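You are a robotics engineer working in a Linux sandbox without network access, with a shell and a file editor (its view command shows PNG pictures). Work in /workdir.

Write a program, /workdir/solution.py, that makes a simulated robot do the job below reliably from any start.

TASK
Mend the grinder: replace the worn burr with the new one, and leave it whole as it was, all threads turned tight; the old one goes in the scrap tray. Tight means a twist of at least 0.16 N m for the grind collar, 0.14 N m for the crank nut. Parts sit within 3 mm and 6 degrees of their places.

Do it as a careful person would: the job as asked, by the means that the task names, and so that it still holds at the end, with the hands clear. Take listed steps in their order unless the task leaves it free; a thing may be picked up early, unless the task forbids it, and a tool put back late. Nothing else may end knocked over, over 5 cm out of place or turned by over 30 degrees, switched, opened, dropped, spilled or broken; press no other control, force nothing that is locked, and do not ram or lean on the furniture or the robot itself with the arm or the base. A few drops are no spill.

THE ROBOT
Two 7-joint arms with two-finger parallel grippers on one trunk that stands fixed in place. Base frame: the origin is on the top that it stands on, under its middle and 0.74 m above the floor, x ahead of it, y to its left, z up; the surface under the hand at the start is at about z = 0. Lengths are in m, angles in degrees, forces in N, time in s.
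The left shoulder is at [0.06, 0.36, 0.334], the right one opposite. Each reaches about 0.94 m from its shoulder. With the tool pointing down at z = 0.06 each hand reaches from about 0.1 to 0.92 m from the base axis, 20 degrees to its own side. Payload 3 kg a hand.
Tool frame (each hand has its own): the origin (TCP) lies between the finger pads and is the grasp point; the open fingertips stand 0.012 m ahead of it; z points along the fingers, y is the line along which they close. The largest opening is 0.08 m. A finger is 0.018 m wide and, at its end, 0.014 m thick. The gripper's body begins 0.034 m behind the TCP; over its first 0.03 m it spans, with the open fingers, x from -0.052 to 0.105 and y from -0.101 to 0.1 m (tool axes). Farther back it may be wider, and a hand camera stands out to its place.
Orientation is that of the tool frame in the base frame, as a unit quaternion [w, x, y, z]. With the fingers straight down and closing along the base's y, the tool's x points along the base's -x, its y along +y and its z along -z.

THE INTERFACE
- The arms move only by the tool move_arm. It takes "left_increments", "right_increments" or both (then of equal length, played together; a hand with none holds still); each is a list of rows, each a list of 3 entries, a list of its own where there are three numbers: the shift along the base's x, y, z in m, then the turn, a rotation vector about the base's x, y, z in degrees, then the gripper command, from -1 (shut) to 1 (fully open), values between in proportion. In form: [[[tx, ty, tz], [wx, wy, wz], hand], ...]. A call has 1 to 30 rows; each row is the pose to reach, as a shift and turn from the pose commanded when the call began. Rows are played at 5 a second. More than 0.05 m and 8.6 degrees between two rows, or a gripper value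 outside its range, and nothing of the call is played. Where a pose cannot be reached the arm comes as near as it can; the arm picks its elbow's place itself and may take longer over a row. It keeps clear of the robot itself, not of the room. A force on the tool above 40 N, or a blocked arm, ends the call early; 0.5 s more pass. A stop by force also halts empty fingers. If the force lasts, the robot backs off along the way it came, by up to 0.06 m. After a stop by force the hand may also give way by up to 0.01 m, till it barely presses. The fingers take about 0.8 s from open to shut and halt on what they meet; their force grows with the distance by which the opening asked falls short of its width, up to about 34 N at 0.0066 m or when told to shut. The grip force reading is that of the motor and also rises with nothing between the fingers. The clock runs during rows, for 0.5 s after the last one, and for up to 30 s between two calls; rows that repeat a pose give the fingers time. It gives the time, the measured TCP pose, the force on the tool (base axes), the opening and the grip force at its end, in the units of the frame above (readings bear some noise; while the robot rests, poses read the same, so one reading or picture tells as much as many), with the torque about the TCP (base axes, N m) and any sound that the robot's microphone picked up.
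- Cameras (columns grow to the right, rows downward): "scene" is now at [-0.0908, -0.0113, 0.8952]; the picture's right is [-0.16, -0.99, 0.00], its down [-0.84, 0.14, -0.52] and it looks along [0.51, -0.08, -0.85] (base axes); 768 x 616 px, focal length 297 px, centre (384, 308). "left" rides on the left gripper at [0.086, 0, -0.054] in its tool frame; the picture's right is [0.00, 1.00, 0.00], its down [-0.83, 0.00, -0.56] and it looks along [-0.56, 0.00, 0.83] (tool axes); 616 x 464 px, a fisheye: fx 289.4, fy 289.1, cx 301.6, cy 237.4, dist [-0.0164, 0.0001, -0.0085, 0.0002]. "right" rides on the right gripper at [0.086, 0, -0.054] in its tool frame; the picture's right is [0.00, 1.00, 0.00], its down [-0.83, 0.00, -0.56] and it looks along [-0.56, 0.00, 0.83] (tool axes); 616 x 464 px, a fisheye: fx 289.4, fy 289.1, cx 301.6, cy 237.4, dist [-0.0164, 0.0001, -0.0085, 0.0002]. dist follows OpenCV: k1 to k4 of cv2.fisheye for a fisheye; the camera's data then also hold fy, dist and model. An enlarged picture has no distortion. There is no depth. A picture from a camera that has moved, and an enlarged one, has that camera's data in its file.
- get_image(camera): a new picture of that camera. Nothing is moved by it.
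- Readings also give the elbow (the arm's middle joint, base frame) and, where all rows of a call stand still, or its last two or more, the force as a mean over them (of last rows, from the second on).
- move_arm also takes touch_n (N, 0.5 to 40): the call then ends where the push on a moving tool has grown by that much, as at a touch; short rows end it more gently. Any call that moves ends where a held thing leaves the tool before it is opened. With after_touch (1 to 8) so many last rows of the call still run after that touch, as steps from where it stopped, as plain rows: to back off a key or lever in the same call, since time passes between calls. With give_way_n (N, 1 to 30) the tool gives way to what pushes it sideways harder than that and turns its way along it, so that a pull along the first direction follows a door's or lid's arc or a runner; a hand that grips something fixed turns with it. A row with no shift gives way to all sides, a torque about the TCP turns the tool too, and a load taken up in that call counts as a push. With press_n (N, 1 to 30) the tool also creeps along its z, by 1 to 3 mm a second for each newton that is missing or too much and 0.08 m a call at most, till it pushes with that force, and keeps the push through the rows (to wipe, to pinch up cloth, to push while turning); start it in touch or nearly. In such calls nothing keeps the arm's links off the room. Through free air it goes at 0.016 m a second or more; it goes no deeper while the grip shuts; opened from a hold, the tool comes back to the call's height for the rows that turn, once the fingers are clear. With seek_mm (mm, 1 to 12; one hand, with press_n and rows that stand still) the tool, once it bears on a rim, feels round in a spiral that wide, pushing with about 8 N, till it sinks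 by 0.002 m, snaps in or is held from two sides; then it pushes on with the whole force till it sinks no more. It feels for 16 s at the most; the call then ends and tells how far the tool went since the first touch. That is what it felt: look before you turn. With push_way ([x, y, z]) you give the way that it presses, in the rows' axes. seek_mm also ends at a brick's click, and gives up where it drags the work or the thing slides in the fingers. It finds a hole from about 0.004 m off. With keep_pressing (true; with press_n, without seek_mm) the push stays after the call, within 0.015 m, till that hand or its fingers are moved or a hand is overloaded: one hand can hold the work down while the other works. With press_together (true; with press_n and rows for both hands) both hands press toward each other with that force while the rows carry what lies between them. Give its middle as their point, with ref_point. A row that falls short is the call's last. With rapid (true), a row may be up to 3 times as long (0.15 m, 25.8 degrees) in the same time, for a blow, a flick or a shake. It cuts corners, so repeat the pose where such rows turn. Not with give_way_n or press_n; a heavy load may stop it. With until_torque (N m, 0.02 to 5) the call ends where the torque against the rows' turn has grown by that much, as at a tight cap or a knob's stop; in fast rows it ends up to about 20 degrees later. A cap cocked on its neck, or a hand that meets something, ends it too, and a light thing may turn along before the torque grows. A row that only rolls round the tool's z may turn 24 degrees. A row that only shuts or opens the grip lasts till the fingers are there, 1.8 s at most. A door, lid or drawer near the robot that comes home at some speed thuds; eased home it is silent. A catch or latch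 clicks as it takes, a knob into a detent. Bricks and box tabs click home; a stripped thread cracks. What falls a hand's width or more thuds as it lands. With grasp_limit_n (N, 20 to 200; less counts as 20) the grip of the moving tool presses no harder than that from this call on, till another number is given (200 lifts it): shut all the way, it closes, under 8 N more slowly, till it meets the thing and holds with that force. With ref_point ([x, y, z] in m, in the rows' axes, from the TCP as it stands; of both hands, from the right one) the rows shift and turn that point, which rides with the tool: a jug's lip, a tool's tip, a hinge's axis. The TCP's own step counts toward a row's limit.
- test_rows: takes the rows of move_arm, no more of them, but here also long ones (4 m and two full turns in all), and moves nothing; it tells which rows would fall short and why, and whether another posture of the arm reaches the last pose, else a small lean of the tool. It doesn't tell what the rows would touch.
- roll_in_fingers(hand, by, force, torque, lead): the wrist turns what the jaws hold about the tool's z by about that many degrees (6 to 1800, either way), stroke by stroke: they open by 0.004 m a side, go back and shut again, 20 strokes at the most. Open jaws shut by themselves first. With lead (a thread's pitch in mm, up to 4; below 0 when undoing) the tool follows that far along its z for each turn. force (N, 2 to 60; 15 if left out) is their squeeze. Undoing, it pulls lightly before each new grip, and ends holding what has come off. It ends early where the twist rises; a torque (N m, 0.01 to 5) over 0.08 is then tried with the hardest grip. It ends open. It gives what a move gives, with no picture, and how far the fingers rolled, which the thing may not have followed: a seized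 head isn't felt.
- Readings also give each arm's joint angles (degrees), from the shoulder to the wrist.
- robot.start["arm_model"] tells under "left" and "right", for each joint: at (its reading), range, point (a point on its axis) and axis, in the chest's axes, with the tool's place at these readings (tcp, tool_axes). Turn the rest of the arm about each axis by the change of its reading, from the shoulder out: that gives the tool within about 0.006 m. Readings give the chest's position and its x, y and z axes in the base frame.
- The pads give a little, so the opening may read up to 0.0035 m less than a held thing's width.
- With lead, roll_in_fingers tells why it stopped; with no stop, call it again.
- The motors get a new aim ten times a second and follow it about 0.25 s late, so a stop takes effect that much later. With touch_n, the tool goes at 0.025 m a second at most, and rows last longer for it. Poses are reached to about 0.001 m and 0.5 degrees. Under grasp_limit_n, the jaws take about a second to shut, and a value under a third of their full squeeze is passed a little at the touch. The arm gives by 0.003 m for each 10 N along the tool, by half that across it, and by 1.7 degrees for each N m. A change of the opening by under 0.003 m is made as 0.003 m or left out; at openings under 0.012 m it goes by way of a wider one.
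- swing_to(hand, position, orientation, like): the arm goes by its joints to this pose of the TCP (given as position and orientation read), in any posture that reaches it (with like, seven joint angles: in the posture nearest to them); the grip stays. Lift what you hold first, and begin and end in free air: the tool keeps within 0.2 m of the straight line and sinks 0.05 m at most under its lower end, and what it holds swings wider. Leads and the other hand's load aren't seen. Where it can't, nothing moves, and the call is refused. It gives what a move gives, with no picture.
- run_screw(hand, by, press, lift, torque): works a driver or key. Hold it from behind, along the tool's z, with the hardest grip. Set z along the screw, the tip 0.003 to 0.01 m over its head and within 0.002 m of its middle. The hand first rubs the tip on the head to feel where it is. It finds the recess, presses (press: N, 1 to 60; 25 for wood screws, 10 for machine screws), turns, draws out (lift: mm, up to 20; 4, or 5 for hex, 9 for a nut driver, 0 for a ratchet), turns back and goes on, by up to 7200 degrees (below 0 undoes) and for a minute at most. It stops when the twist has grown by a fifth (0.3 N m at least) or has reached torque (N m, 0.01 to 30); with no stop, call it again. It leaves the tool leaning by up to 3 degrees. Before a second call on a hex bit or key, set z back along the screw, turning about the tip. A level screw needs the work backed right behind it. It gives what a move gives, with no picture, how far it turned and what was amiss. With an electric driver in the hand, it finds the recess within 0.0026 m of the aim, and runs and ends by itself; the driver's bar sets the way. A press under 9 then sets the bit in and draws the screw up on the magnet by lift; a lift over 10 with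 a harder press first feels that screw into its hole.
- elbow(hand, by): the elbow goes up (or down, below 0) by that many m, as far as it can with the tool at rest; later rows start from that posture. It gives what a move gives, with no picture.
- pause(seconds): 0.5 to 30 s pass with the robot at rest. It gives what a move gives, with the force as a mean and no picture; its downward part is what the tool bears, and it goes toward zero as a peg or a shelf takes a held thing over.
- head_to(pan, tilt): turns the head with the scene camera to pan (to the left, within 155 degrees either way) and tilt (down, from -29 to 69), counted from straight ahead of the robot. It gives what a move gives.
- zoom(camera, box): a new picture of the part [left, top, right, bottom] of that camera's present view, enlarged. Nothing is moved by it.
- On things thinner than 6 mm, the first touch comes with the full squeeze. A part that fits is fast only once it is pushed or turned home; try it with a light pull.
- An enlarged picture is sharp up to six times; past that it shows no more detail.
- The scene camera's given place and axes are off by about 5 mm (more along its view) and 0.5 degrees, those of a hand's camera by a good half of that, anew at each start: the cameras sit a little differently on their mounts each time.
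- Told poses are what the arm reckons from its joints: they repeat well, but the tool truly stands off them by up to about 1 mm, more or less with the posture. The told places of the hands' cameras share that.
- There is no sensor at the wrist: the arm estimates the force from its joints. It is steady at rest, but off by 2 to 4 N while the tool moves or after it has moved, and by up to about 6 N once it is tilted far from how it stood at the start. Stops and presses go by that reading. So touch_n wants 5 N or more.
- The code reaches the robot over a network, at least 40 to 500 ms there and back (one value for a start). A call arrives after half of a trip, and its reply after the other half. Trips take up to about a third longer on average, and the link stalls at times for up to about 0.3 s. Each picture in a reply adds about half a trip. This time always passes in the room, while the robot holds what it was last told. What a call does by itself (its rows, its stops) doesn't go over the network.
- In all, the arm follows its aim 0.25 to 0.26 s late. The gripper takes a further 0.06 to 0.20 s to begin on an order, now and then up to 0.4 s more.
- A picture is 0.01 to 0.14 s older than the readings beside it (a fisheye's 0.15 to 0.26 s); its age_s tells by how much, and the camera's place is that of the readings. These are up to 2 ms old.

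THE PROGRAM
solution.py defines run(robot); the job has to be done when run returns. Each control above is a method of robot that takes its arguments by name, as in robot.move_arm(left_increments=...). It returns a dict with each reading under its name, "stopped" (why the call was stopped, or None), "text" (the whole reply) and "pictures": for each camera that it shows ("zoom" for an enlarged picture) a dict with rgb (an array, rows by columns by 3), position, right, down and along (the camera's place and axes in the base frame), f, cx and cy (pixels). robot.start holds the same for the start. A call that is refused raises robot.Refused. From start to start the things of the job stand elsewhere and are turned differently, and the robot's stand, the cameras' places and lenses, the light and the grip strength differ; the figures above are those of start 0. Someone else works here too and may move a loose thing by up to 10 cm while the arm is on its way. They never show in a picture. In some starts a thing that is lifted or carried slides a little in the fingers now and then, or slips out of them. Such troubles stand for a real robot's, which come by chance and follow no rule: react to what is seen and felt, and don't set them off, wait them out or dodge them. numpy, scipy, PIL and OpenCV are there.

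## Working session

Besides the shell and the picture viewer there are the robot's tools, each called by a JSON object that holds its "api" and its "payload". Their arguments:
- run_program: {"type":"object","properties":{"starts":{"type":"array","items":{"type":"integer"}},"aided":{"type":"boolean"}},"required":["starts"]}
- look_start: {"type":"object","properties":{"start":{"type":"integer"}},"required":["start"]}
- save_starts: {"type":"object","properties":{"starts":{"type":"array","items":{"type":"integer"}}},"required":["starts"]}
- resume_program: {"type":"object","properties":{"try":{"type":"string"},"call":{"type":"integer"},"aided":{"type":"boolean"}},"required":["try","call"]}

Start 0 reads:
time: 0.0
left_position: [0.4834, 0.0466, 0.417]
left_orientation: [0.001, -0.001, 1.0, -0.001]
left_force: [0.0, 0.0, 0.0]
left_torque: [0.0, 0.0, 0.0]
left_finger_gap: 0.08
left_finger_force: 0.0
left_joint angles: [30.1, -6.4, 6.1, 113.3, 0.7, 72.9, 36.1]
left_elbow: [0.0961, 0.3289, 0.6569]
right_position: [0.474, -0.4425, 0.3928]
right_orientation: [0.0, -0.001, 1.0, 0.0]
right_force: [0.0, 0.0, 0.0]
right_torque: [0.0, 0.0, 0.0]
right_finger_gap: 0.08
right_finger_force: 0.0
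right_joint angles: [-10.0, -24.2, -1.2, 134.6, -0.5, 69.7, -10.9]
right_elbow: [0.006, -0.352, 0.656]
chest position: [-0.0001, -0.0001, 0.3339]
chest axes: [[1.0, 0.0004, 0.0], [-0.0004, 1.0, 0.0], [0.0, 0.0, 1.0]]
head pan, tilt: [-9.2, 58.6]
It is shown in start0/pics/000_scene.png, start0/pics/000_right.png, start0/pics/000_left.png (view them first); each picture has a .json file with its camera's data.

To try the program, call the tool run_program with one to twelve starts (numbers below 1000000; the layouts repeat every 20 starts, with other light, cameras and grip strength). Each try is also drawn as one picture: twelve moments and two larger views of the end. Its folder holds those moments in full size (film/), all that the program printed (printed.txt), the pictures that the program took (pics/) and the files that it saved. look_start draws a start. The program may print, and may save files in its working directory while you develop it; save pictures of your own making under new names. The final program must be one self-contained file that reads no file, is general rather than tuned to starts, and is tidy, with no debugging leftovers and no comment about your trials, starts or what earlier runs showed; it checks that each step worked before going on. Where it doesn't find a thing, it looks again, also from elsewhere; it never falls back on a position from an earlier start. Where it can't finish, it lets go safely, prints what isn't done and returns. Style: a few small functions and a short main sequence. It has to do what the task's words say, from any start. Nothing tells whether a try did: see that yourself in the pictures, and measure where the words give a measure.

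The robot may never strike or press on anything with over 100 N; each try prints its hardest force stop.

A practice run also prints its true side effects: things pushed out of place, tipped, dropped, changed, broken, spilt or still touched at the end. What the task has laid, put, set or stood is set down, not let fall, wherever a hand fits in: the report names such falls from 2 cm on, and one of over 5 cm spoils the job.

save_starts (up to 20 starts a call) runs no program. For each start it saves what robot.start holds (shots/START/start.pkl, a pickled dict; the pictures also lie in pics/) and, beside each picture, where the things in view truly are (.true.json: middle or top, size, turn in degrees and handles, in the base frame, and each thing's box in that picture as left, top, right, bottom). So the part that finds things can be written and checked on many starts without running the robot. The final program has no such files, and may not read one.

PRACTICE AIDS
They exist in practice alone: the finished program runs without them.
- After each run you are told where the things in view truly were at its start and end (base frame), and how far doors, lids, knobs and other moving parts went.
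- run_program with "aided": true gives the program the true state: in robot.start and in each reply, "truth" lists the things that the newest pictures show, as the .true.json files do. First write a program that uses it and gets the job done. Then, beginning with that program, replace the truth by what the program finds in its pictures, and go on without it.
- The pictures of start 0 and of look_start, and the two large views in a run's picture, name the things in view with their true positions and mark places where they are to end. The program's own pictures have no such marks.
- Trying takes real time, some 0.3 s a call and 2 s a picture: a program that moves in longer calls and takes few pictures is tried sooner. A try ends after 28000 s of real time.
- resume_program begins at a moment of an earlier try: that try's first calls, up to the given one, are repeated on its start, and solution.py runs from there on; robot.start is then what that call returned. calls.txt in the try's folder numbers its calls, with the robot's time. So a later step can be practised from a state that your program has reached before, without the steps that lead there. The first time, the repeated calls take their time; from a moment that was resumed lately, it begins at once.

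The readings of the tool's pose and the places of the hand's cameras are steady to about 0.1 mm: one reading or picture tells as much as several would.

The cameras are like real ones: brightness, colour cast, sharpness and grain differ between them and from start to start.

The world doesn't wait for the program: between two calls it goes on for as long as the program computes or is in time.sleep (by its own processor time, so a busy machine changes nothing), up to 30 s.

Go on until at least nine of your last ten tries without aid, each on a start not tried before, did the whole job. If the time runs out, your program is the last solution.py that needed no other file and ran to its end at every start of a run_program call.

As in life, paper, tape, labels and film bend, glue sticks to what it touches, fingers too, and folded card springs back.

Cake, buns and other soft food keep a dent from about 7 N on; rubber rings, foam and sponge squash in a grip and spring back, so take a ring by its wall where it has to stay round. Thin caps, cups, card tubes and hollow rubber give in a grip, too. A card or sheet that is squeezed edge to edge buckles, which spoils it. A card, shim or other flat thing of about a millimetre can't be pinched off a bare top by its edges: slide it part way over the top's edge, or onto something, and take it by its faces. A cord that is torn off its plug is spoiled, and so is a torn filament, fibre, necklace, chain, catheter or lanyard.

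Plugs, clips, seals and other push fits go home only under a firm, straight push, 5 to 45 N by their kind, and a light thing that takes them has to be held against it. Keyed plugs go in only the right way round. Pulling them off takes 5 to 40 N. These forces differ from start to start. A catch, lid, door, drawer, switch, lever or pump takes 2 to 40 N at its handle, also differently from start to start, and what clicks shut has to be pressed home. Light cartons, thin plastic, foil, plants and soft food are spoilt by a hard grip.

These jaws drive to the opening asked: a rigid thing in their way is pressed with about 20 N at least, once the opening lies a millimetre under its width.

```bash
cd /workdir && ls -laR . | head -50 && cat start0/pics/*.json
```

```text
.:
total 16
drwxr-xr-x  4 agent agent 4096 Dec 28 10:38 .
drwxr-xr-x 22 root  root  4096 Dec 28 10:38 ..
drwxr-xr-x  2 agent agent 4096 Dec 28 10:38 pics
drwxr-xr-x  3 agent agent 4096 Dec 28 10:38 start0

./pics:
total 8
drwxr-xr-x 2 agent agent 4096 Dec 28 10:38 .
drwxr-xr-x 4 agent agent 4096 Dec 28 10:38 ..

./start0:
total 12
drwxr-xr-x 3 agent agent 4096 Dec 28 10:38 .
drwxr-xr-x 4 agent agent 4096 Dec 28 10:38 ..
drwxr-xr-x 2 agent agent 4096 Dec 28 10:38 pics

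./start0/pics:
total 1428
drwxr-xr-x 2 agent agent   4096 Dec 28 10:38 .
drwxr-xr-x 3 agent agent   4096 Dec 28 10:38 ..
-rw-r--r-- 1 agent agent    273 Jan  1  1970 000_left.json
-rw-r--r-- 1 agent agent 373928 Jan  1  1970 000_left.png
-rw-r--r-- 1 agent agent    271 Jan  1  1970 000_right.json
-rw-r--r-- 1 agent agent 431913 Jan  1  1970 000_right.png
-rw-r--r-- 1 agent agent    201 Jan  1  1970 000_scene.json
-rw-r--r-- 1 agent agent 628430 Jan  1  1970 000_scene.png
{"position": [0.3966, 0.0468, 0.4711], "right": [-0.0024, 1.0, -0.002], "down": [0.8256, 0.0031, 0.5642], "along": [0.5642, -0.0003, -0.8256], "f": 289.4, "cx": 301.6, "cy": 237.4, "fy": 289.1, "dist": [-0.0164, 0.0001, -0.0085, 0.0002], "model": "fisheye", "age_s": 0.207}{"position": [0.3863, -0.4435, 0.4472], "right": [-0.0015, 1.0, -0.0011], "down": [0.8267, 0.0018, 0.5627], "along": [0.5627, 0.0, -0.8267], "f": 289.4, "cx": 301.6, "cy": 237.4, "fy": 289.1, "dist": [-0.0164, 0.0001, -0.0085, 0.0002], "model": "fisheye", "age_s": 0.178}{"position": [-0.0908, -0.0113, 0.8952], "right": [-0.1601, -0.9871, 0.0], "down": [-0.8424, 0.1366, -0.5212], "along": [0.5145, -0.0834, -0.8534], "f": 296.8, "cx": 384.0, "cy": 308.0, "age_s": 0.031}
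```

View /workdir/start0/pics/000_scene.png

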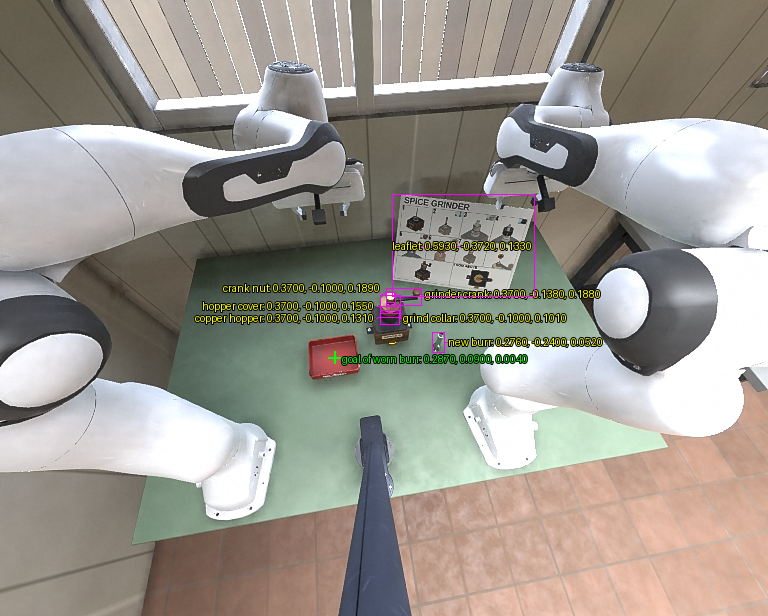

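View /workdir/start0/pics/000_right.png

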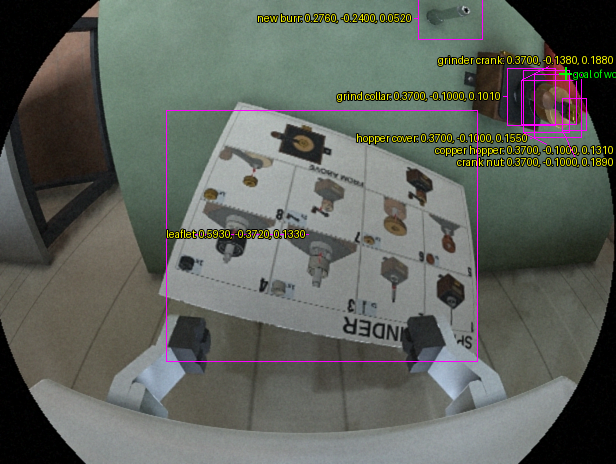

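View /workdir/start0/pics/000_left.png

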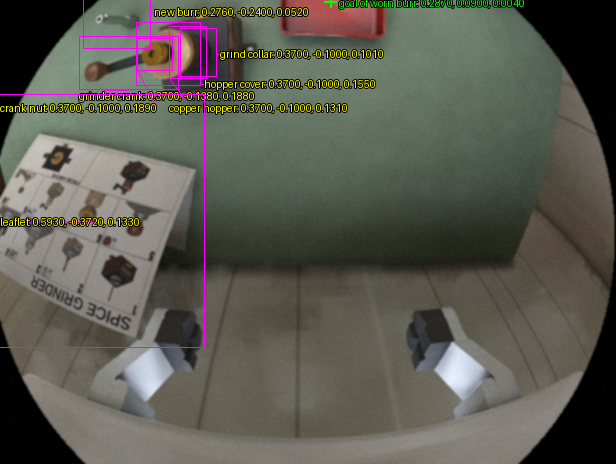

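{"api": "save_starts", "payload": {"starts": [0,1,2,3,4,5,6,7,8,9,10,11,12,13,14,15,16,17,18,19]}}

```text
shots/0: start.pkl, pics/000_scene.true.json, pics/000_right.true.json, pics/000_left.true.json
shots/1: start.pkl, pics/000_scene.true.json, pics/000_right.true.json, pics/000_left.true.json
shots/2: start.pkl, pics/000_scene.true.json, pics/000_right.true.json, pics/000_left.true.json
shots/3: start.pkl, pics/000_scene.true.json, pics/000_right.true.json, pics/000_left.true.json
shots/4: start.pkl, pics/000_scene.true.json, pics/000_right.true.json, pics/000_left.true.json
shots/5: start.pkl, pics/000_scene.true.json, pics/000_right.true.json, pics/000_left.true.json
shots/6: start.pkl, pics/000_scene.true.json, pics/000_right.true.json, pics/000_left.true.json
shots/7: start.pkl, pics/000_scene.true.json, pics/000_right.true.json, pics/000_left.true.json
shots/8: start.pkl, pics/000_scene.true.json, pics/000_right.true.json, pics/000_left.true.json
shots/9: start.pkl, pics/000_scene.true.json, pics/000_right.true.json, pics/000_left.true.json
shots/10: start.pkl, pics/000_scene.true.json, pics/000_right.true.json, pics/000_left.true.json
shots/11: start.pkl, pics/000_scene.true.json, pics/000_right.true.json, pics/000_left.true.json
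shots/12: start.pkl, pics/000_scene.true.json, pics/000_right.true.json, pics/000_left.true.json
shots/13: start.pkl, pics/000_scene.true.json, pics/000_right.true.json, pics/000_left.true.json
shots/14: start.pkl, pics/000_scene.true.json, pics/000_right.true.json, pics/000_left.true.json
shots/15: start.pkl, pics/000_scene.true.json, pics/000_right.true.json, pics/000_left.true.json
shots/16: start.pkl, pics/000_scene.true.json, pics/000_right.true.json, pics/000_left.true.json
shots/17: start.pkl, pics/000_scene.true.json, pics/000_right.true.json, pics/000_left.true.json
shots/18: start.pkl, pics/000_scene.true.json, pics/000_right.true.json, pics/000_left.true.json
shots/19: start.pkl, pics/000_scene.true.json, pics/000_right.true.json, pics/000_left.true.json
```

```bash
cd /workdir && nproc && free -g && python3 -c "import cv2,scipy,numpy,sys;print(cv2.__version__,scipy.__version__,numpy.__version__,sys.version)"; pip list 2>/dev/null | head -50
```

```text
2
               total        used        free      shared  buff/cache   available
Mem:               3           0           3           0           0           3
Swap:              0           0           0
4.12.0 1.16.1 2.3.5 3.13.15 (main, Aug  5 2026, 12:25:43) [GCC 15.3.0]
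```

```bash
cd /workdir && cat shots/0/pics/000_scene.true.json; echo; python3 -c "
import pickle
s=pickle.load(open('shots/0/start.pkl','rb'))
for k,v in s.items():
    if k=='pictures':
        for c,p in v.items(): print(c,{a:(b if a!='rgb' else b.shape) for a,b in p.items()})
    else: print(k,':',v)
"
```

```text
{"time_s": 0.0, "things": [{"name": "new burr", "centre": [0.276, -0.24, 0.052], "size": [0.028, 0.026, 0.104], "yaw": -50.0, "tilt": 0, "foot_top_z": [0.0, 0.104], "box": [432, 332, 444, 352]}, {"name": "hopper cover", "centre": [0.37, -0.1, 0.155], "size": [0.058, 0.057, 0.019], "yaw": -90.0, "tilt": 0, "foot_top_z": [0.145, 0.164], "box": [380, 295, 400, 313]}, {"name": "grinder crank", "centre": [0.37, -0.138, 0.188], "size": [0.099, 0.024, 0.044], "yaw": -90.0, "tilt": 3, "foot_top_z": [0.164, 0.213], "box": [386, 288, 421, 305]}, {"name": "grind collar", "centre": [0.37, -0.1, 0.101], "size": [0.058, 0.058, 0.034], "yaw": -90.0, "tilt": 0, "foot_top_z": [0.084, 0.118], "box": [380, 310, 399, 324]}, {"name": "copper hopper", "centre": [0.37, -0.1, 0.131], "size": [0.058, 0.058, 0.042], "yaw": -90.0, "tilt": 0, "foot_top_z": [0.11, 0.152], "box": [380, 306, 400, 317]}, {"name": "crank nut", "centre": [0.37, -0.1, 0.189], "size": [0.025, 0.024, 0.016], "yaw": -90.0, "tilt": 0, "foot_top_z": [0.181, 0.197], "box": [386, 292, 395, 302]}, {"name": "mill scrap", "top": [0.287, 0.09, 0.004], "size": [0.144, 0.114], "yaw": -90.0}, {"name": "leaflet", "centre": [0.593, -0.372, 0.133], "size": [0.42, 0.193, 0.265], "yaw": -109.0, "tilt": 0, "foot_top_z": [0.0, 0.265], "box": [392, 194, 534, 296]}]}
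stopped : None
text : time: 0.0
left_position: [0.4834, 0.0466, 0.417]
left_orientation: [0.001, -0.001, 1.0, -0.001]
left_force: [0.0, 0.0, 0.0]
left_torque: [0.0, 0.0, 0.0]
left_finger_gap: 0.08
left_finger_force: 0.0
left_joint angles: [30.1, -6.4, 6.1, 113.3, 0.7, 72.9, 36.1]
left_elbow: [0.0961, 0.3289, 0.6569]
right_position: [0.474, -0.4425, 0.3928]
right_orientation: [0.0, -0.001, 1.0, 0.0]
right_force: [0.0, 0.0, 0.0]
right_torque: [0.0, 0.0, 0.0]
right_finger_gap: 0.08
right_finger_force: 0.0
right_joint angles: [-10.0, -24.2, -1.2, 134.6, -0.5, 69.7, -10.9]
right_elbow: [0.006, -0.352, 0.656]
chest position: [-0.0001, -0.0001, 0.3339]
chest axes: [[1.0, 0.0004, 0.0], [-0.0004, 1.0, 0.0], [0.0, 0.0, 1.0]]
head pan, tilt: [-9.2, 58.6]
time : 0.0
left_position : [0.4834, 0.0466, 0.417]
left_orientation : [0.001, -0.001, 1.0, -0.001]
left_force : [0.0, 0.0, 0.0]
left_torque : [0.0, 0.0, 0.0]
left_finger_gap : 0.08
left_finger_force : 0.0
left_joint angles : [30.1, -6.4, 6.1, 113.3, 0.7, 72.9, 36.1]
left_elbow : [0.0961, 0.3289, 0.6569]
right_position : [0.474, -0.4425, 0.3928]
right_orientation : [0.0, -0.001, 1.0, 0.0]
right_force : [0.0, 0.0, 0.0]
right_torque : [0.0, 0.0, 0.0]
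right_finger_gap : 0.08
right_finger_force : 0.0
right_joint angles : [-10.0, -24.2, -1.2, 134.6, -0.5, 69.7, -10.9]
right_elbow : [0.006, -0.352, 0.656]
chest position : [-0.0001, -0.0001, 0.3339]
chest axes : [[1.0, 0.0004, 0.0], [-0.0004, 1.0, 0.0], [0.0, 0.0, 1.0]]
head pan, tilt : [-9.2, 58.6]
scene {'position': array([-0.0908, -0.0113,  0.8952]), 'right': array([-0.1601, -0.9871,  0.    ]), 'down': array([-0.8424,  0.1366, -0.5212]), 'along': array([ 0.5145, -0.0834, -0.8534]), 'f': 296.8, 'cx': 384.0, 'cy': 308.0, 'age_s': 0.031, 'rgb': (616, 768, 3)}
right {'position': array([ 0.3863, -0.4435,  0.4472]), 'right': array([-0.0015,  1.    , -0.0011]), 'down': array([0.8267, 0.0018, 0.5627]), 'along': array([ 0.5627,  0.    , -0.8267]), 'f': 289.4, 'cx': 301.6, 'cy': 237.4, 'fy': 289.1, 'dist': array([-0.0164,  0.0001, -0.0085,  0.0002]), 'model': 'fisheye', 'age_s': 0.178, 'rgb': (464, 616, 3)}
left {'position': array([0.3966, 0.0468, 0.4711]), 'right': array([-0.0024,  1.    , -0.002 ]), 'down': array([0.8256, 0.0031, 0.5642]), 'along': array([ 5.642e-01, -3.000e-04, -8.256e-01]), 'f': 289.4, 'cx': 301.6, 'cy': 237.4, 'fy': 289.1, 'dist': array([-0.0164,  0.0001, -0.0085,  0.0002]), 'model': 'fisheye', 'age_s': 0.207, 'rgb': (464, 616, 3)}
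arm_model : {'left': {'at': [30.12, -6.39, 6.11, 113.34, 0.7, 72.91, 36.06], 'range': [[-164.0, 164.0], [-99.0, 99.0], [-164.0, 164.0], [6.0, 174.0], [-164.0, 164.0], [-33.0, 179.0], [-209.0, 119.0]], 'point': [[0.06, 0.36, 0.0], [0.06, 0.36, 0.0], [0.0296, 0.3777, 0.3141], [0.0957, 0.3291, 0.3232], [0.4118, 0.0984, 0.2899], [0.4118, 0.0984, 0.2899], [0.4831, 0.0466, 0.1831]], 'axis': [[0.0, 0.0, -1.0], [0.5018, 0.865, 0.0], [0.0963, -0.0559, -0.9938], [0.5904, 0.807, 0.0118], [-0.7739, 0.5619, 0.2921], [0.5876, 0.8092, 0.0001], [-0.0016, 0.001, 1.0]], 'slides': [False, False, False, False, False, False, False], 'tcp': [0.4833, 0.0465, 0.0831], 'tool_axes': [[-1.0, -0.0014, -0.0016], [-0.0013, 1.0, -0.001], [0.0016, -0.001, -1.0]]}, 'right': {'at': [-9.97, -24.23, -1.19, 134.57, -0.53, 69.68, -10.91], 'range': [[-164.0, 164.0], [-99.0, 99.0], [-164.0, 164.0], [6.0, 174.0], [-164.0, 164.0], [-33.0, 179.0], [-209.0, 119.0]], 'point': [[0.06, -0.36, 0.0], [0.06, -0.36, 0.0], [-0.0677, -0.3375, 0.2882], [0.0061, -0.3523, 0.3221], [0.3877, -0.4263, 0.2659], [0.3877, -0.4263, 0.2659], [0.4741, -0.4429, 0.1588]], 'axis': [[0.0, 0.0, 1.0], [0.1732, 0.9849, 0.0], [-0.4041, 0.0711, 0.9119], [0.1918, 0.9814, 0.0085], [0.9208, -0.1769, -0.3477], [0.1886, 0.982, -0.0001], [-0.0004, -0.0001, -1.0]], 'slides': [False, False, False, False, False, False, False], 'tcp': [0.474, -0.443, 0.0588], 'tool_axes': [[-1.0, -0.0006, 0.0004], [-0.0006, 1.0, -0.0001], [-0.0004, -0.0001, -1.0]]}}
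```

```bash
cd /workdir && python3 -c "
import json
for i in range(20):
    t=json.load(open(f'shots/{i}/pics/000_scene.true.json'))
    print(i, json.dumps(t)[:3000] if i==1 else '')
"
```

```text
0 
1 {"time_s": 0.0, "things": [{"name": "new burr", "centre": [0.223, -0.244, 0.052], "size": [0.028, 0.026, 0.104], "yaw": 174.0, "tilt": 0, "foot_top_z": [0.0, 0.104], "box": [459, 337, 474, 357]}, {"name": "hopper cover", "centre": [0.37, 0.0, 0.155], "size": [0.058, 0.057, 0.019], "yaw": -90.0, "tilt": 0, "foot_top_z": [0.145, 0.164], "box": [367, 275, 388, 294]}, {"name": "grinder crank", "centre": [0.37, -0.038, 0.188], "size": [0.099, 0.024, 0.044], "yaw": -90.0, "tilt": 3, "foot_top_z": [0.164, 0.213], "box": [373, 270, 411, 286]}, {"name": "grind collar", "centre": [0.37, 0.0, 0.101], "size": [0.058, 0.058, 0.034], "yaw": -90.0, "tilt": 0, "foot_top_z": [0.084, 0.118], "box": [368, 293, 388, 306]}, {"name": "copper hopper", "centre": [0.37, 0.0, 0.131], "size": [0.058, 0.058, 0.042], "yaw": -90.0, "tilt": 0, "foot_top_z": [0.11, 0.152], "box": [367, 288, 388, 299]}, {"name": "crank nut", "centre": [0.37, 0.0, 0.189], "size": [0.025, 0.024, 0.016], "yaw": -90.0, "tilt": 0, "foot_top_z": [0.181, 0.197], "box": [372, 272, 382, 282]}, {"name": "mill scrap", "top": [0.441, 0.25, 0.004], "size": [0.144, 0.114], "yaw": -62.0}, {"name": "leaflet", "centre": [0.609, -0.261, 0.133], "size": [0.42, 0.193, 0.265], "yaw": -90.0, "tilt": 0, "foot_top_z": [0.0, 0.265], "box": [390, 172, 538, 272]}, {"name": "scrap tray", "centre": [0.441, 0.25, 0.018], "size": [0.15, 0.12, 0.035], "yaw": -62.0, "tilt": 0, "foot_top_z": [0.0, 0.035], "box": [269, 266, 328, 318]}]}
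2 
3 
4 
5 
6 
7 
8 
9 
10 
11 
12 
13 
14 
15 
16 
17 
18 
19 
```

```bash
cd /workdir && python3 -c "
import json,pickle
for i in range(20):
    th={}
    for c in ['scene','left','right']:
        for t in json.load(open(f'shots/{i}/pics/000_{c}.true.json'))['things']: th[t['name']]=t
    s=pickle.load(open(f'shots/{i}/start.pkl','rb'))
    print(i,'L',s['left_position'],'R',s['right_position'],s['head pan, tilt'],s['chest position'])
    for n,t in th.items(): print('    ',n,t.get('centre',t.get('top')),t['size'],t['yaw'],t.get('tilt'))
"
python3 -c "
from PIL import Image
for k in range(2):
    W=Image.new('RGB',(4*500,3*400))
    for j in range(10):
        i=k*10+j
        im=Image.open(f'/workdir/shots/{i}/pics/000_scene.png').crop((134,100,634,500))
        W.paste(im,((j%4)*500,(j//4)*400))
    W.save(f'/tmp/m{k}.png')
"
```

```text
0 L [0.4834, 0.0466, 0.417] R [0.474, -0.4425, 0.3928] [-9.2, 58.6] [-0.0001, -0.0001, 0.3339]
     new burr [0.276, -0.24, 0.052] [0.028, 0.026, 0.104] -50.0 0
     hopper cover [0.37, -0.1, 0.155] [0.058, 0.057, 0.019] -90.0 0
     grinder crank [0.37, -0.138, 0.188] [0.099, 0.024, 0.044] -90.0 3
     grind collar [0.37, -0.1, 0.101] [0.058, 0.058, 0.034] -90.0 0
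     copper hopper [0.37, -0.1, 0.131] [0.058, 0.058, 0.042] -90.0 0
     crank nut [0.37, -0.1, 0.189] [0.025, 0.024, 0.016] -90.0 0
     mill scrap [0.287, 0.09, 0.004] [0.144, 0.114] -90.0 None
     leaflet [0.593, -0.372, 0.133] [0.42, 0.193, 0.265] -109.0 0
1 L [0.5564, 0.2705, 0.4356] R [0.4949, -0.2123, 0.4311] [-2.8, 62.1] [0.0002, -0.0001, 0.334]
     new burr [0.223, -0.244, 0.052] [0.028, 0.026, 0.104] 174.0 0
     hopper cover [0.37, 0.0, 0.155] [0.058, 0.057, 0.019] -90.0 0
     grinder crank [0.37, -0.038, 0.188] [0.099, 0.024, 0.044] -90.0 3
     grind collar [0.37, 0.0, 0.101] [0.058, 0.058, 0.034] -90.0 0
     copper hopper [0.37, 0.0, 0.131] [0.058, 0.058, 0.042] -90.0 0
     crank nut [0.37, 0.0, 0.189] [0.025, 0.024, 0.016] -90.0 0
     mill scrap [0.441, 0.25, 0.004] [0.144, 0.114] -62.0 None
     leaflet [0.609, -0.261, 0.133] [0.42, 0.193, 0.265] -90.0 0
     scrap tray [0.441, 0.25, 0.018] [0.15, 0.12, 0.035] -62.0 0
2 L [0.5125, 0.2566, 0.3729] R [0.5495, -0.1664, 0.4208] [5.7, 56.5] [-0.0, 0.0, 0.3338]
     new burr [0.392, -0.12, 0.052] [0.028, 0.026, 0.104] 82.0 0
     hopper cover [0.37, 0.0, 0.155] [0.058, 0.057, 0.019] -90.0 0
     grinder crank [0.37, -0.038, 0.188] [0.099, 0.024, 0.044] -90.0 3
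     grind collar [0.37, 0.0, 0.101] [0.058, 0.058, 0.034] -90.0 0
     copper hopper [0.37, 0.0, 0.131] [0.058, 0.058, 0.042] -90.0 0
     crank nut [0.37, 0.0, 0.189] [0.025, 0.024, 0.016] -90.0 0
     worn burr [0.37, 0.0, 0.128] [0.028, 0.026, 0.104] -90.0 0
     mill scrap [0.527, 0.251, 0.004] [0.144, 0.114] -78.0 None
     scrap tray [0.527, 0.251, 0.018] [0.15, 0.12, 0.035] -78.0 0
     leaflet [0.641, -0.284, 0.133] [0.42, 0.193, 0.265] -96.0 0
3 L [0.4091, 0.035, 0.4684] R [0.526, -0.367, 0.3866] [-9.8, 56.6] [0.0, 0.0001, 0.334]
     new burr [0.293, -0.278, 0.052] [0.028, 0.026, 0.104] 117.0 0
     hopper cover [0.32, -0.1, 0.155] [0.058, 0.057, 0.019] -90.0 0
     grinder crank [0.32, -0.138, 0.188] [0.099, 0.024, 0.044] -90.0 3
     grind collar [0.32, -0.1, 0.101] [0.058, 0.058, 0.034] -90.0 0
     copper hopper [0.32, -0.1, 0.131] [0.058, 0.058, 0.042] -90.0 0
     crank nut [0.32, -0.1, 0.189] [0.025, 0.024, 0.016] -90.0 0
     worn burr [0.32, -0.1, 0.128] [0.028, 0.026, 0.104] -90.0 0
     mill scrap [0.402, 0.139, 0.004] [0.144, 0.114] -93.0 None
     leaflet [0.511, -0.448, 0.133] [0.42, 0.193, 0.265] -103.0 0
4 L [0.5229, 0.2678, 0.4704] R [0.5458, -0.1535, 0.439] [-0.4, 62.3] [-0.0002, -0.0002, 0.3339]
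     new burr [0.411, -0.182, 0.052] [0.028, 0.026, 0.104] 151.0 0
     hopper cover [0.37, 0.05, 0.155] [0.058, 0.057, 0.019] -90.0 0
     grinder crank [0.37, 0.012, 0.188] [0.099, 0.024, 0.044] -90.0 3
     grind collar [0.37, 0.05, 0.101] [0.058, 0.058, 0.034] -90.0 0
     copper hopper [0.37, 0.05, 0.131] [0.058, 0.058, 0.042] -90.0 0
     crank nut [0.37, 0.05, 0.189] [0.025, 0.024, 0.016] -90.0 0
     mill scrap [0.314, 0.265, 0.004] [0.144, 0.114] -90.0 None
     leaflet [0.609, -0.265, 0.133] [0.42, 0.193, 0.265] -98.0 0
5 L [0.4058, 0.0615, 0.4743] R [0.4976, -0.2952, 0.4412] [-1.1, 59.0] [0.0001, -0.0002, 0.334]
     new burr [0.406, -0.209, 0.052] [0.028, 0.026, 0.104] 168.0 0
     hopper cover [0.37, -0.1, 0.155] [0.058, 0.057, 0.019] -90.0 0
     grinder crank [0.37, -0.138, 0.188] [0.099, 0.024, 0.044] -90.0 3
     grind collar [0.37, -0.1, 0.101] [0.058, 0.058, 0.034] -90.0 0
     copper hopper [0.37, -0.1, 0.131] [0.058, 0.058, 0.042] -90.0 0
     crank nut [0.37, -0.1, 0.189] [0.025, 0.024, 0.016] -90.0 0
     mill scrap [0.448, 0.116, 0.004] [0.144, 0.114] -80.0 None
     leaflet [0.651, -0.429, 0.133] [0.42, 0.193, 0.265] -94.0 0
6 L [0.5755, 0.2137, 0.3729] R [0.5477, -0.2706, 0.4282] [5.2, 67.6] [0.0002, 0.0, 0.3342]
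     new burr [0.117, -0.19, 0.052] [0.028, 0.026, 0.104] -101.0 0
     hopper cover [0.32, -0.05, 0.155] [0.058, 0.057, 0.019] -90.0 0
     grinder crank [0.32, -0.088, 0.188] [0.099, 0.024, 0.044] -90.0 3
     grind collar [0.32, -0.05, 0.101] [0.058, 0.058, 0.034] -90.0 0
     copper hopper [0.32, -0.05, 0.131] [0.058, 0.058, 0.042] -90.0 0
     crank nut [0.32, -0.05, 0.189] [0.025, 0.024, 0.016] -90.0 0
     mill scrap [0.365, 0.181, 0.004] [0.144, 0.114] -118.0 None
     leaflet [0.535, -0.283, 0.133] [0.42, 0.193, 0.265] -99.0 0
     scrap tray [0.365, 0.181, 0.018] [0.15, 0.12, 0.035] -118.0 0
7 L [0.5447, 0.2832, 0.4535] R [0.6256, -0.1831, 0.392] [14.7, 61.7] [-0.0001, 0.0, 0.3341]
     new burr [0.275, 0.019, 0.052] [0.028, 0.026, 0.104] -39.0 0
     hopper cover [0.32, -0.05, 0.155] [0.058, 0.057, 0.019] -90.0 0
     grinder crank [0.32, -0.088, 0.188] [0.099, 0.024, 0.044] -90.0 3
     grind collar [0.32, -0.05, 0.101] [0.058, 0.058, 0.034] -90.0 0
     copper hopper [0.32, -0.05, 0.131] [0.058, 0.058, 0.042] -90.0 0
     crank nut [0.32, -0.05, 0.189] [0.025, 0.024, 0.016] -90.0 0
     worn burr [0.32, -0.05, 0.128] [0.028, 0.026, 0.104] -90.0 0
     mill scrap [0.355, 0.25, 0.004] [0.144, 0.114] -88.0 None
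     leaflet [0.496, -0.336, 0.133] [0.42, 0.193, 0.265] -82.0 0
8 L [0.5633, 0.1344, 0.4308] R [0.5173, -0.2982, 0.4526] [1.7, 59.3] [0.0001, -0.0001, 0.334]
     new burr [0.282, -0.133, 0.052] [0.028, 0.026, 0.104] -174.0 0
     hopper cover [0.42, -0.1, 0.155] [0.058, 0.057, 0.019] -90.0 0
     grinder crank [0.42, -0.138, 0.188] [0.099, 0.024, 0.044] -90.0 3
     grind collar [0.42, -0.1, 0.101] [0.058, 0.058, 0.034] -90.0 0
     copper hopper [0.42, -0.1, 0.131] [0.058, 0.058, 0.042] -90.0 0
     crank nut [0.42, -0.1, 0.189] [0.025, 0.024, 0.016] -90.0 0
     mill scrap [0.543, 0.21, 0.004] [0.144, 0.114] -90.0 None
     leaflet [0.632, -0.412, 0.133] [0.42, 0.193, 0.265] -79.0 0
     scrap tray [0.543, 0.21, 0.018] [0.15, 0.12, 0.035] -90.0 0
9 L [0.6674, 0.1294, 0.4422] R [0.5205, -0.2907, 0.3971] [-13.7, 64.5] [-0.0001, 0.0001, 0.3341]
     new burr [0.118, -0.193, 0.052] [0.028, 0.026, 0.104] 59.0 0
     hopper cover [0.37, -0.05, 0.155] [0.058, 0.057, 0.019] -90.0 0
     grinder crank [0.37, -0.088, 0.188] [0.099, 0.024, 0.044] -90.0 3
     grind collar [0.37, -0.05, 0.101] [0.058, 0.058, 0.034] -90.0 0
     copper hopper [0.37, -0.05, 0.131] [0.058, 0.058, 0.042] -90.0 0
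     crank nut [0.37, -0.05, 0.189] [0.025, 0.024, 0.016] -90.0 0
     mill scrap [0.505, 0.149, 0.004] [0.144, 0.114] -94.0 None
     leaflet [0.564, -0.331, 0.133] [0.42, 0.193, 0.265] -92.0 0
10 L [0.3995, 0.3331, 0.4239] R [0.4826, -0.0508, 0.42] [22.5, 61.8] [0.0001, -0.0001, 0.334]
     new burr [0.359, 0.065, 0.052] [0.028, 0.026, 0.104] -89.0 0
     hopper cover [0.27, 0.05, 0.155] [0.058, 0.057, 0.019] -90.0 0
     grinder crank [0.27, 0.012, 0.188] [0.099, 0.024, 0.044] -90.0 3
     grind collar [0.27, 0.05, 0.101] [0.058, 0.058, 0.034] -90.0 0
     copper hopper [0.27, 0.05, 0.131] [0.058, 0.058, 0.042] -90.0 0
     crank nut [0.27, 0.05, 0.189] [0.025, 0.024, 0.016] -90.0 0
     mill scrap [0.371, 0.292, 0.004] [0.144, 0.114] -78.0 None
     leaflet [0.505, -0.241, 0.133] [0.42, 0.193, 0.265] -76.0 0
     scrap tray [0.371, 0.292, 0.018] [0.15, 0.12, 0.035] -78.0 0
11 L [0.6409, 0.2636, 0.4558] R [0.5317, -0.1841, 0.4763] [11.0, 63.8] [-0.0001, -0.0001, 0.3341]
     new burr [0.339, 0.004, 0.052] [0.028, 0.026, 0.104] 167.0 0
     hopper cover [0.27, -0.05, 0.155] [0.058, 0.057, 0.019] -90.0 0
     grinder crank [0.27, -0.088, 0.188] [0.099, 0.024, 0.044] -90.0 3
     grind collar [0.27, -0.05, 0.101] [0.058, 0.058, 0.034] -90.0 0
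     copper hopper [0.27, -0.05, 0.131] [0.058, 0.058, 0.042] -90.0 0
     crank nut [0.27, -0.05, 0.189] [0.025, 0.024, 0.016] -90.0 0
     mill scrap [0.322, 0.268, 0.004] [0.144, 0.114] -80.0 None
     leaflet [0.54, -0.382, 0.133] [0.42, 0.193, 0.265] -92.0 0
12 L [0.6043, 0.2446, 0.4162] R [0.4987, -0.2123, 0.3859] [4.6, 60.0] [0.0001, -0.0002, 0.3338]
     new burr [0.28, -0.087, 0.052] [0.028, 0.026, 0.104] -126.0 0
     hopper cover [0.42, -0.05, 0.155] [0.058, 0.057, 0.019] -90.0 0
     grinder crank [0.42, -0.088, 0.188] [0.099, 0.024, 0.044] -90.0 3
     grind collar [0.42, -0.05, 0.101] [0.058, 0.058, 0.034] -90.0 0
     copper hopper [0.42, -0.05, 0.131] [0.058, 0.058, 0.042] -90.0 0
     crank nut [0.42, -0.05, 0.189] [0.025, 0.024, 0.016] -90.0 0
     worn burr [0.42, -0.05, 0.128] [0.028, 0.026, 0.104] -90.0 0
     mill scrap [0.368, 0.233, 0.004] [0.144, 0.114] -82.0 None
     leaflet [0.6, -0.373, 0.133] [0.42, 0.193, 0.265] -99.0 0
13 L [0.4066, 0.0575, 0.4641] R [0.4057, -0.3481, 0.4613] [-4.0, 61.1] [-0.0001, 0.0, 0.334]
     new burr [0.301, -0.226, 0.052] [0.028, 0.026, 0.104] 144.0 0
     hopper cover [0.32, -0.1, 0.155] [0.058, 0.057, 0.019] -90.0 0
     grinder crank [0.32, -0.138, 0.188] [0.099, 0.024, 0.044] -90.0 3
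     grind collar [0.32, -0.1, 0.101] [0.058, 0.058, 0.034] -90.0 0
     copper hopper [0.32, -0.1, 0.131] [0.058, 0.058, 0.042] -90.0 0
     crank nut [0.32, -0.1, 0.189] [0.025, 0.024, 0.016] -90.0 0
     mill scrap [0.45, 0.061, 0.004] [0.144, 0.114] -102.0 None
     leaflet [0.501, -0.396, 0.133] [0.42, 0.193, 0.265] -96.0 0
14 L [0.5528, 0.2093, 0.383] R [0.5999, -0.2345, 0.4345] [-2.1, 60.0] [-0.0, 0.0, 0.3339]
     new burr [0.417, -0.034, 0.052] [0.028, 0.026, 0.104] -172.0 0
     hopper cover [0.32, -0.05, 0.155] [0.058, 0.057, 0.019] -90.0 0
     grinder crank [0.32, -0.088, 0.188] [0.099, 0.024, 0.044] -90.0 3
     grind collar [0.32, -0.05, 0.101] [0.058, 0.058, 0.034] -90.0 0
     copper hopper [0.32, -0.05, 0.131] [0.058, 0.058, 0.042] -90.0 0
     crank nut [0.32, -0.05, 0.189] [0.025, 0.024, 0.016] -90.0 0
     worn burr [0.32, -0.05, 0.128] [0.028, 0.026, 0.104] -90.0 0
     mill scrap [0.446, 0.17, 0.004] [0.144, 0.114] -61.0 None
     scrap tray [0.446, 0.17, 0.018] [0.15, 0.12, 0.035] -61.0 0
     leaflet [0.503, -0.431, 0.133] [0.42, 0.193, 0.265] -89.0 0
15 L [0.5593, 0.1451, 0.4615] R [0.56, -0.3614, 0.4752] [4.7, 64.8] [-0.0002, 0.0, 0.334]
     new burr [0.273, 0.008, 0.052] [0.028, 0.026, 0.104] 136.0 0
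     hopper cover [0.27, -0.1, 0.155] [0.058, 0.057, 0.019] -90.0 0
     grinder crank [0.27, -0.138, 0.188] [0.099, 0.024, 0.044] -90.0 3
     grind collar [0.27, -0.1, 0.101] [0.058, 0.058, 0.034] -90.0 0
     copper hopper [0.27, -0.1, 0.131] [0.058, 0.058, 0.042] -90.0 0
     crank nut [0.27, -0.1, 0.189] [0.025, 0.024, 0.016] -90.0 0
     worn burr [0.27, -0.1, 0.128] [0.028, 0.026, 0.104] -90.0 0
     mill scrap [0.161, 0.146, 0.004] [0.144, 0.114] -123.0 None
     leaflet [0.453, -0.446, 0.133] [0.42, 0.193, 0.265] -90.0 0
16 L [0.4535, 0.2715, 0.4672] R [0.4923, -0.1595, 0.4229] [8.7, 67.5] [0.0, -0.0, 0.3342]
     new burr [0.339, -0.052, 0.052] [0.028, 0.026, 0.104] -130.0 0
     hopper cover [0.27, 0.0, 0.155] [0.058, 0.057, 0.019] -90.0 0
     grinder crank [0.27, -0.038, 0.188] [0.099, 0.024, 0.044] -90.0 3
     grind collar [0.27, 0.0, 0.101] [0.058, 0.058, 0.034] -90.0 0
     copper hopper [0.27, 0.0, 0.131] [0.058, 0.058, 0.042] -90.0 0
     crank nut [0.27, 0.0, 0.189] [0.025, 0.024, 0.016] -90.0 0
     mill scrap [0.199, 0.232, 0.004] [0.144, 0.114] -111.0 None
     leaflet [0.422, -0.331, 0.133] [0.42, 0.193, 0.265] -87.0 0
17 L [0.5159, 0.1086, 0.3969] R [0.4228, -0.3009, 0.4575] [1.4, 55.4] [0.0001, -0.0001, 0.3341]
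     new burr [0.548, -0.069, 0.052] [0.028, 0.026, 0.104] -104.0 0
     hopper cover [0.42, -0.1, 0.155] [0.058, 0.057, 0.019] -90.0 0
     grinder crank [0.42, -0.138, 0.188] [0.099, 0.024, 0.044] -90.0 3
     grind collar [0.42, -0.1, 0.101] [0.058, 0.058, 0.034] -90.0 0
     copper hopper [0.42, -0.1, 0.131] [0.058, 0.058, 0.042] -90.0 0
     crank nut [0.42, -0.1, 0.189] [0.025, 0.024, 0.016] -90.0 0
     mill scrap [0.513, 0.117, 0.004] [0.144, 0.114] -87.0 None
     scrap tray [0.513, 0.117, 0.018] [0.15, 0.12, 0.035] -87.0 0
     leaflet [0.569, -0.471, 0.133] [0.42, 0.193, 0.265] -103.0 0
18 L [0.5219, 0.1137, 0.4634] R [0.4642, -0.3161, 0.4228] [-7.5, 63.5] [0.0, -0.0001, 0.3338]
     new burr [0.286, -0.362, 0.052] [0.028, 0.026, 0.104] 56.0 0
     hopper cover [0.32, -0.05, 0.155] [0.058, 0.057, 0.019] -90.0 0
     grinder crank [0.32, -0.088, 0.188] [0.099, 0.024, 0.044] -90.0 3
     grind collar [0.32, -0.05, 0.101] [0.058, 0.058, 0.034] -90.0 0
     copper hopper [0.32, -0.05, 0.131] [0.058, 0.058, 0.042] -90.0 0
     crank nut [0.32, -0.05, 0.189] [0.025, 0.024, 0.016] -90.0 0
     mill scrap [0.343, 0.283, 0.004] [0.144, 0.114] -119.0 None
     leaflet [0.523, -0.351, 0.133] [0.42, 0.193, 0.265] -72.0 0
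19 L [0.54, 0.0362, 0.4372] R [0.4961, -0.3475, 0.4647] [-16.3, 64.6] [0.0001, 0.0, 0.3342]
     new burr [0.122, -0.244, 0.052] [0.028, 0.026, 0.104] -70.0 0
     hopper cover [0.32, -0.1, 0.155] [0.058, 0.057, 0.019] -90.0 0
     grinder crank [0.32, -0.138, 0.188] [0.099, 0.024, 0.044] -90.0 3
     grind collar [0.32, -0.1, 0.101] [0.058, 0.058, 0.034] -90.0 0
     copper hopper [0.32, -0.1, 0.131] [0.058, 0.058, 0.042] -90.0 0
     crank nut [0.32, -0.1, 0.189] [0.025, 0.024, 0.016] -90.0 0
     mill scrap [0.303, 0.104, 0.004] [0.144, 0.114] -68.0 None
     leaflet [0.521, -0.461, 0.133] [0.42, 0.193, 0.265] -69.0 0
```

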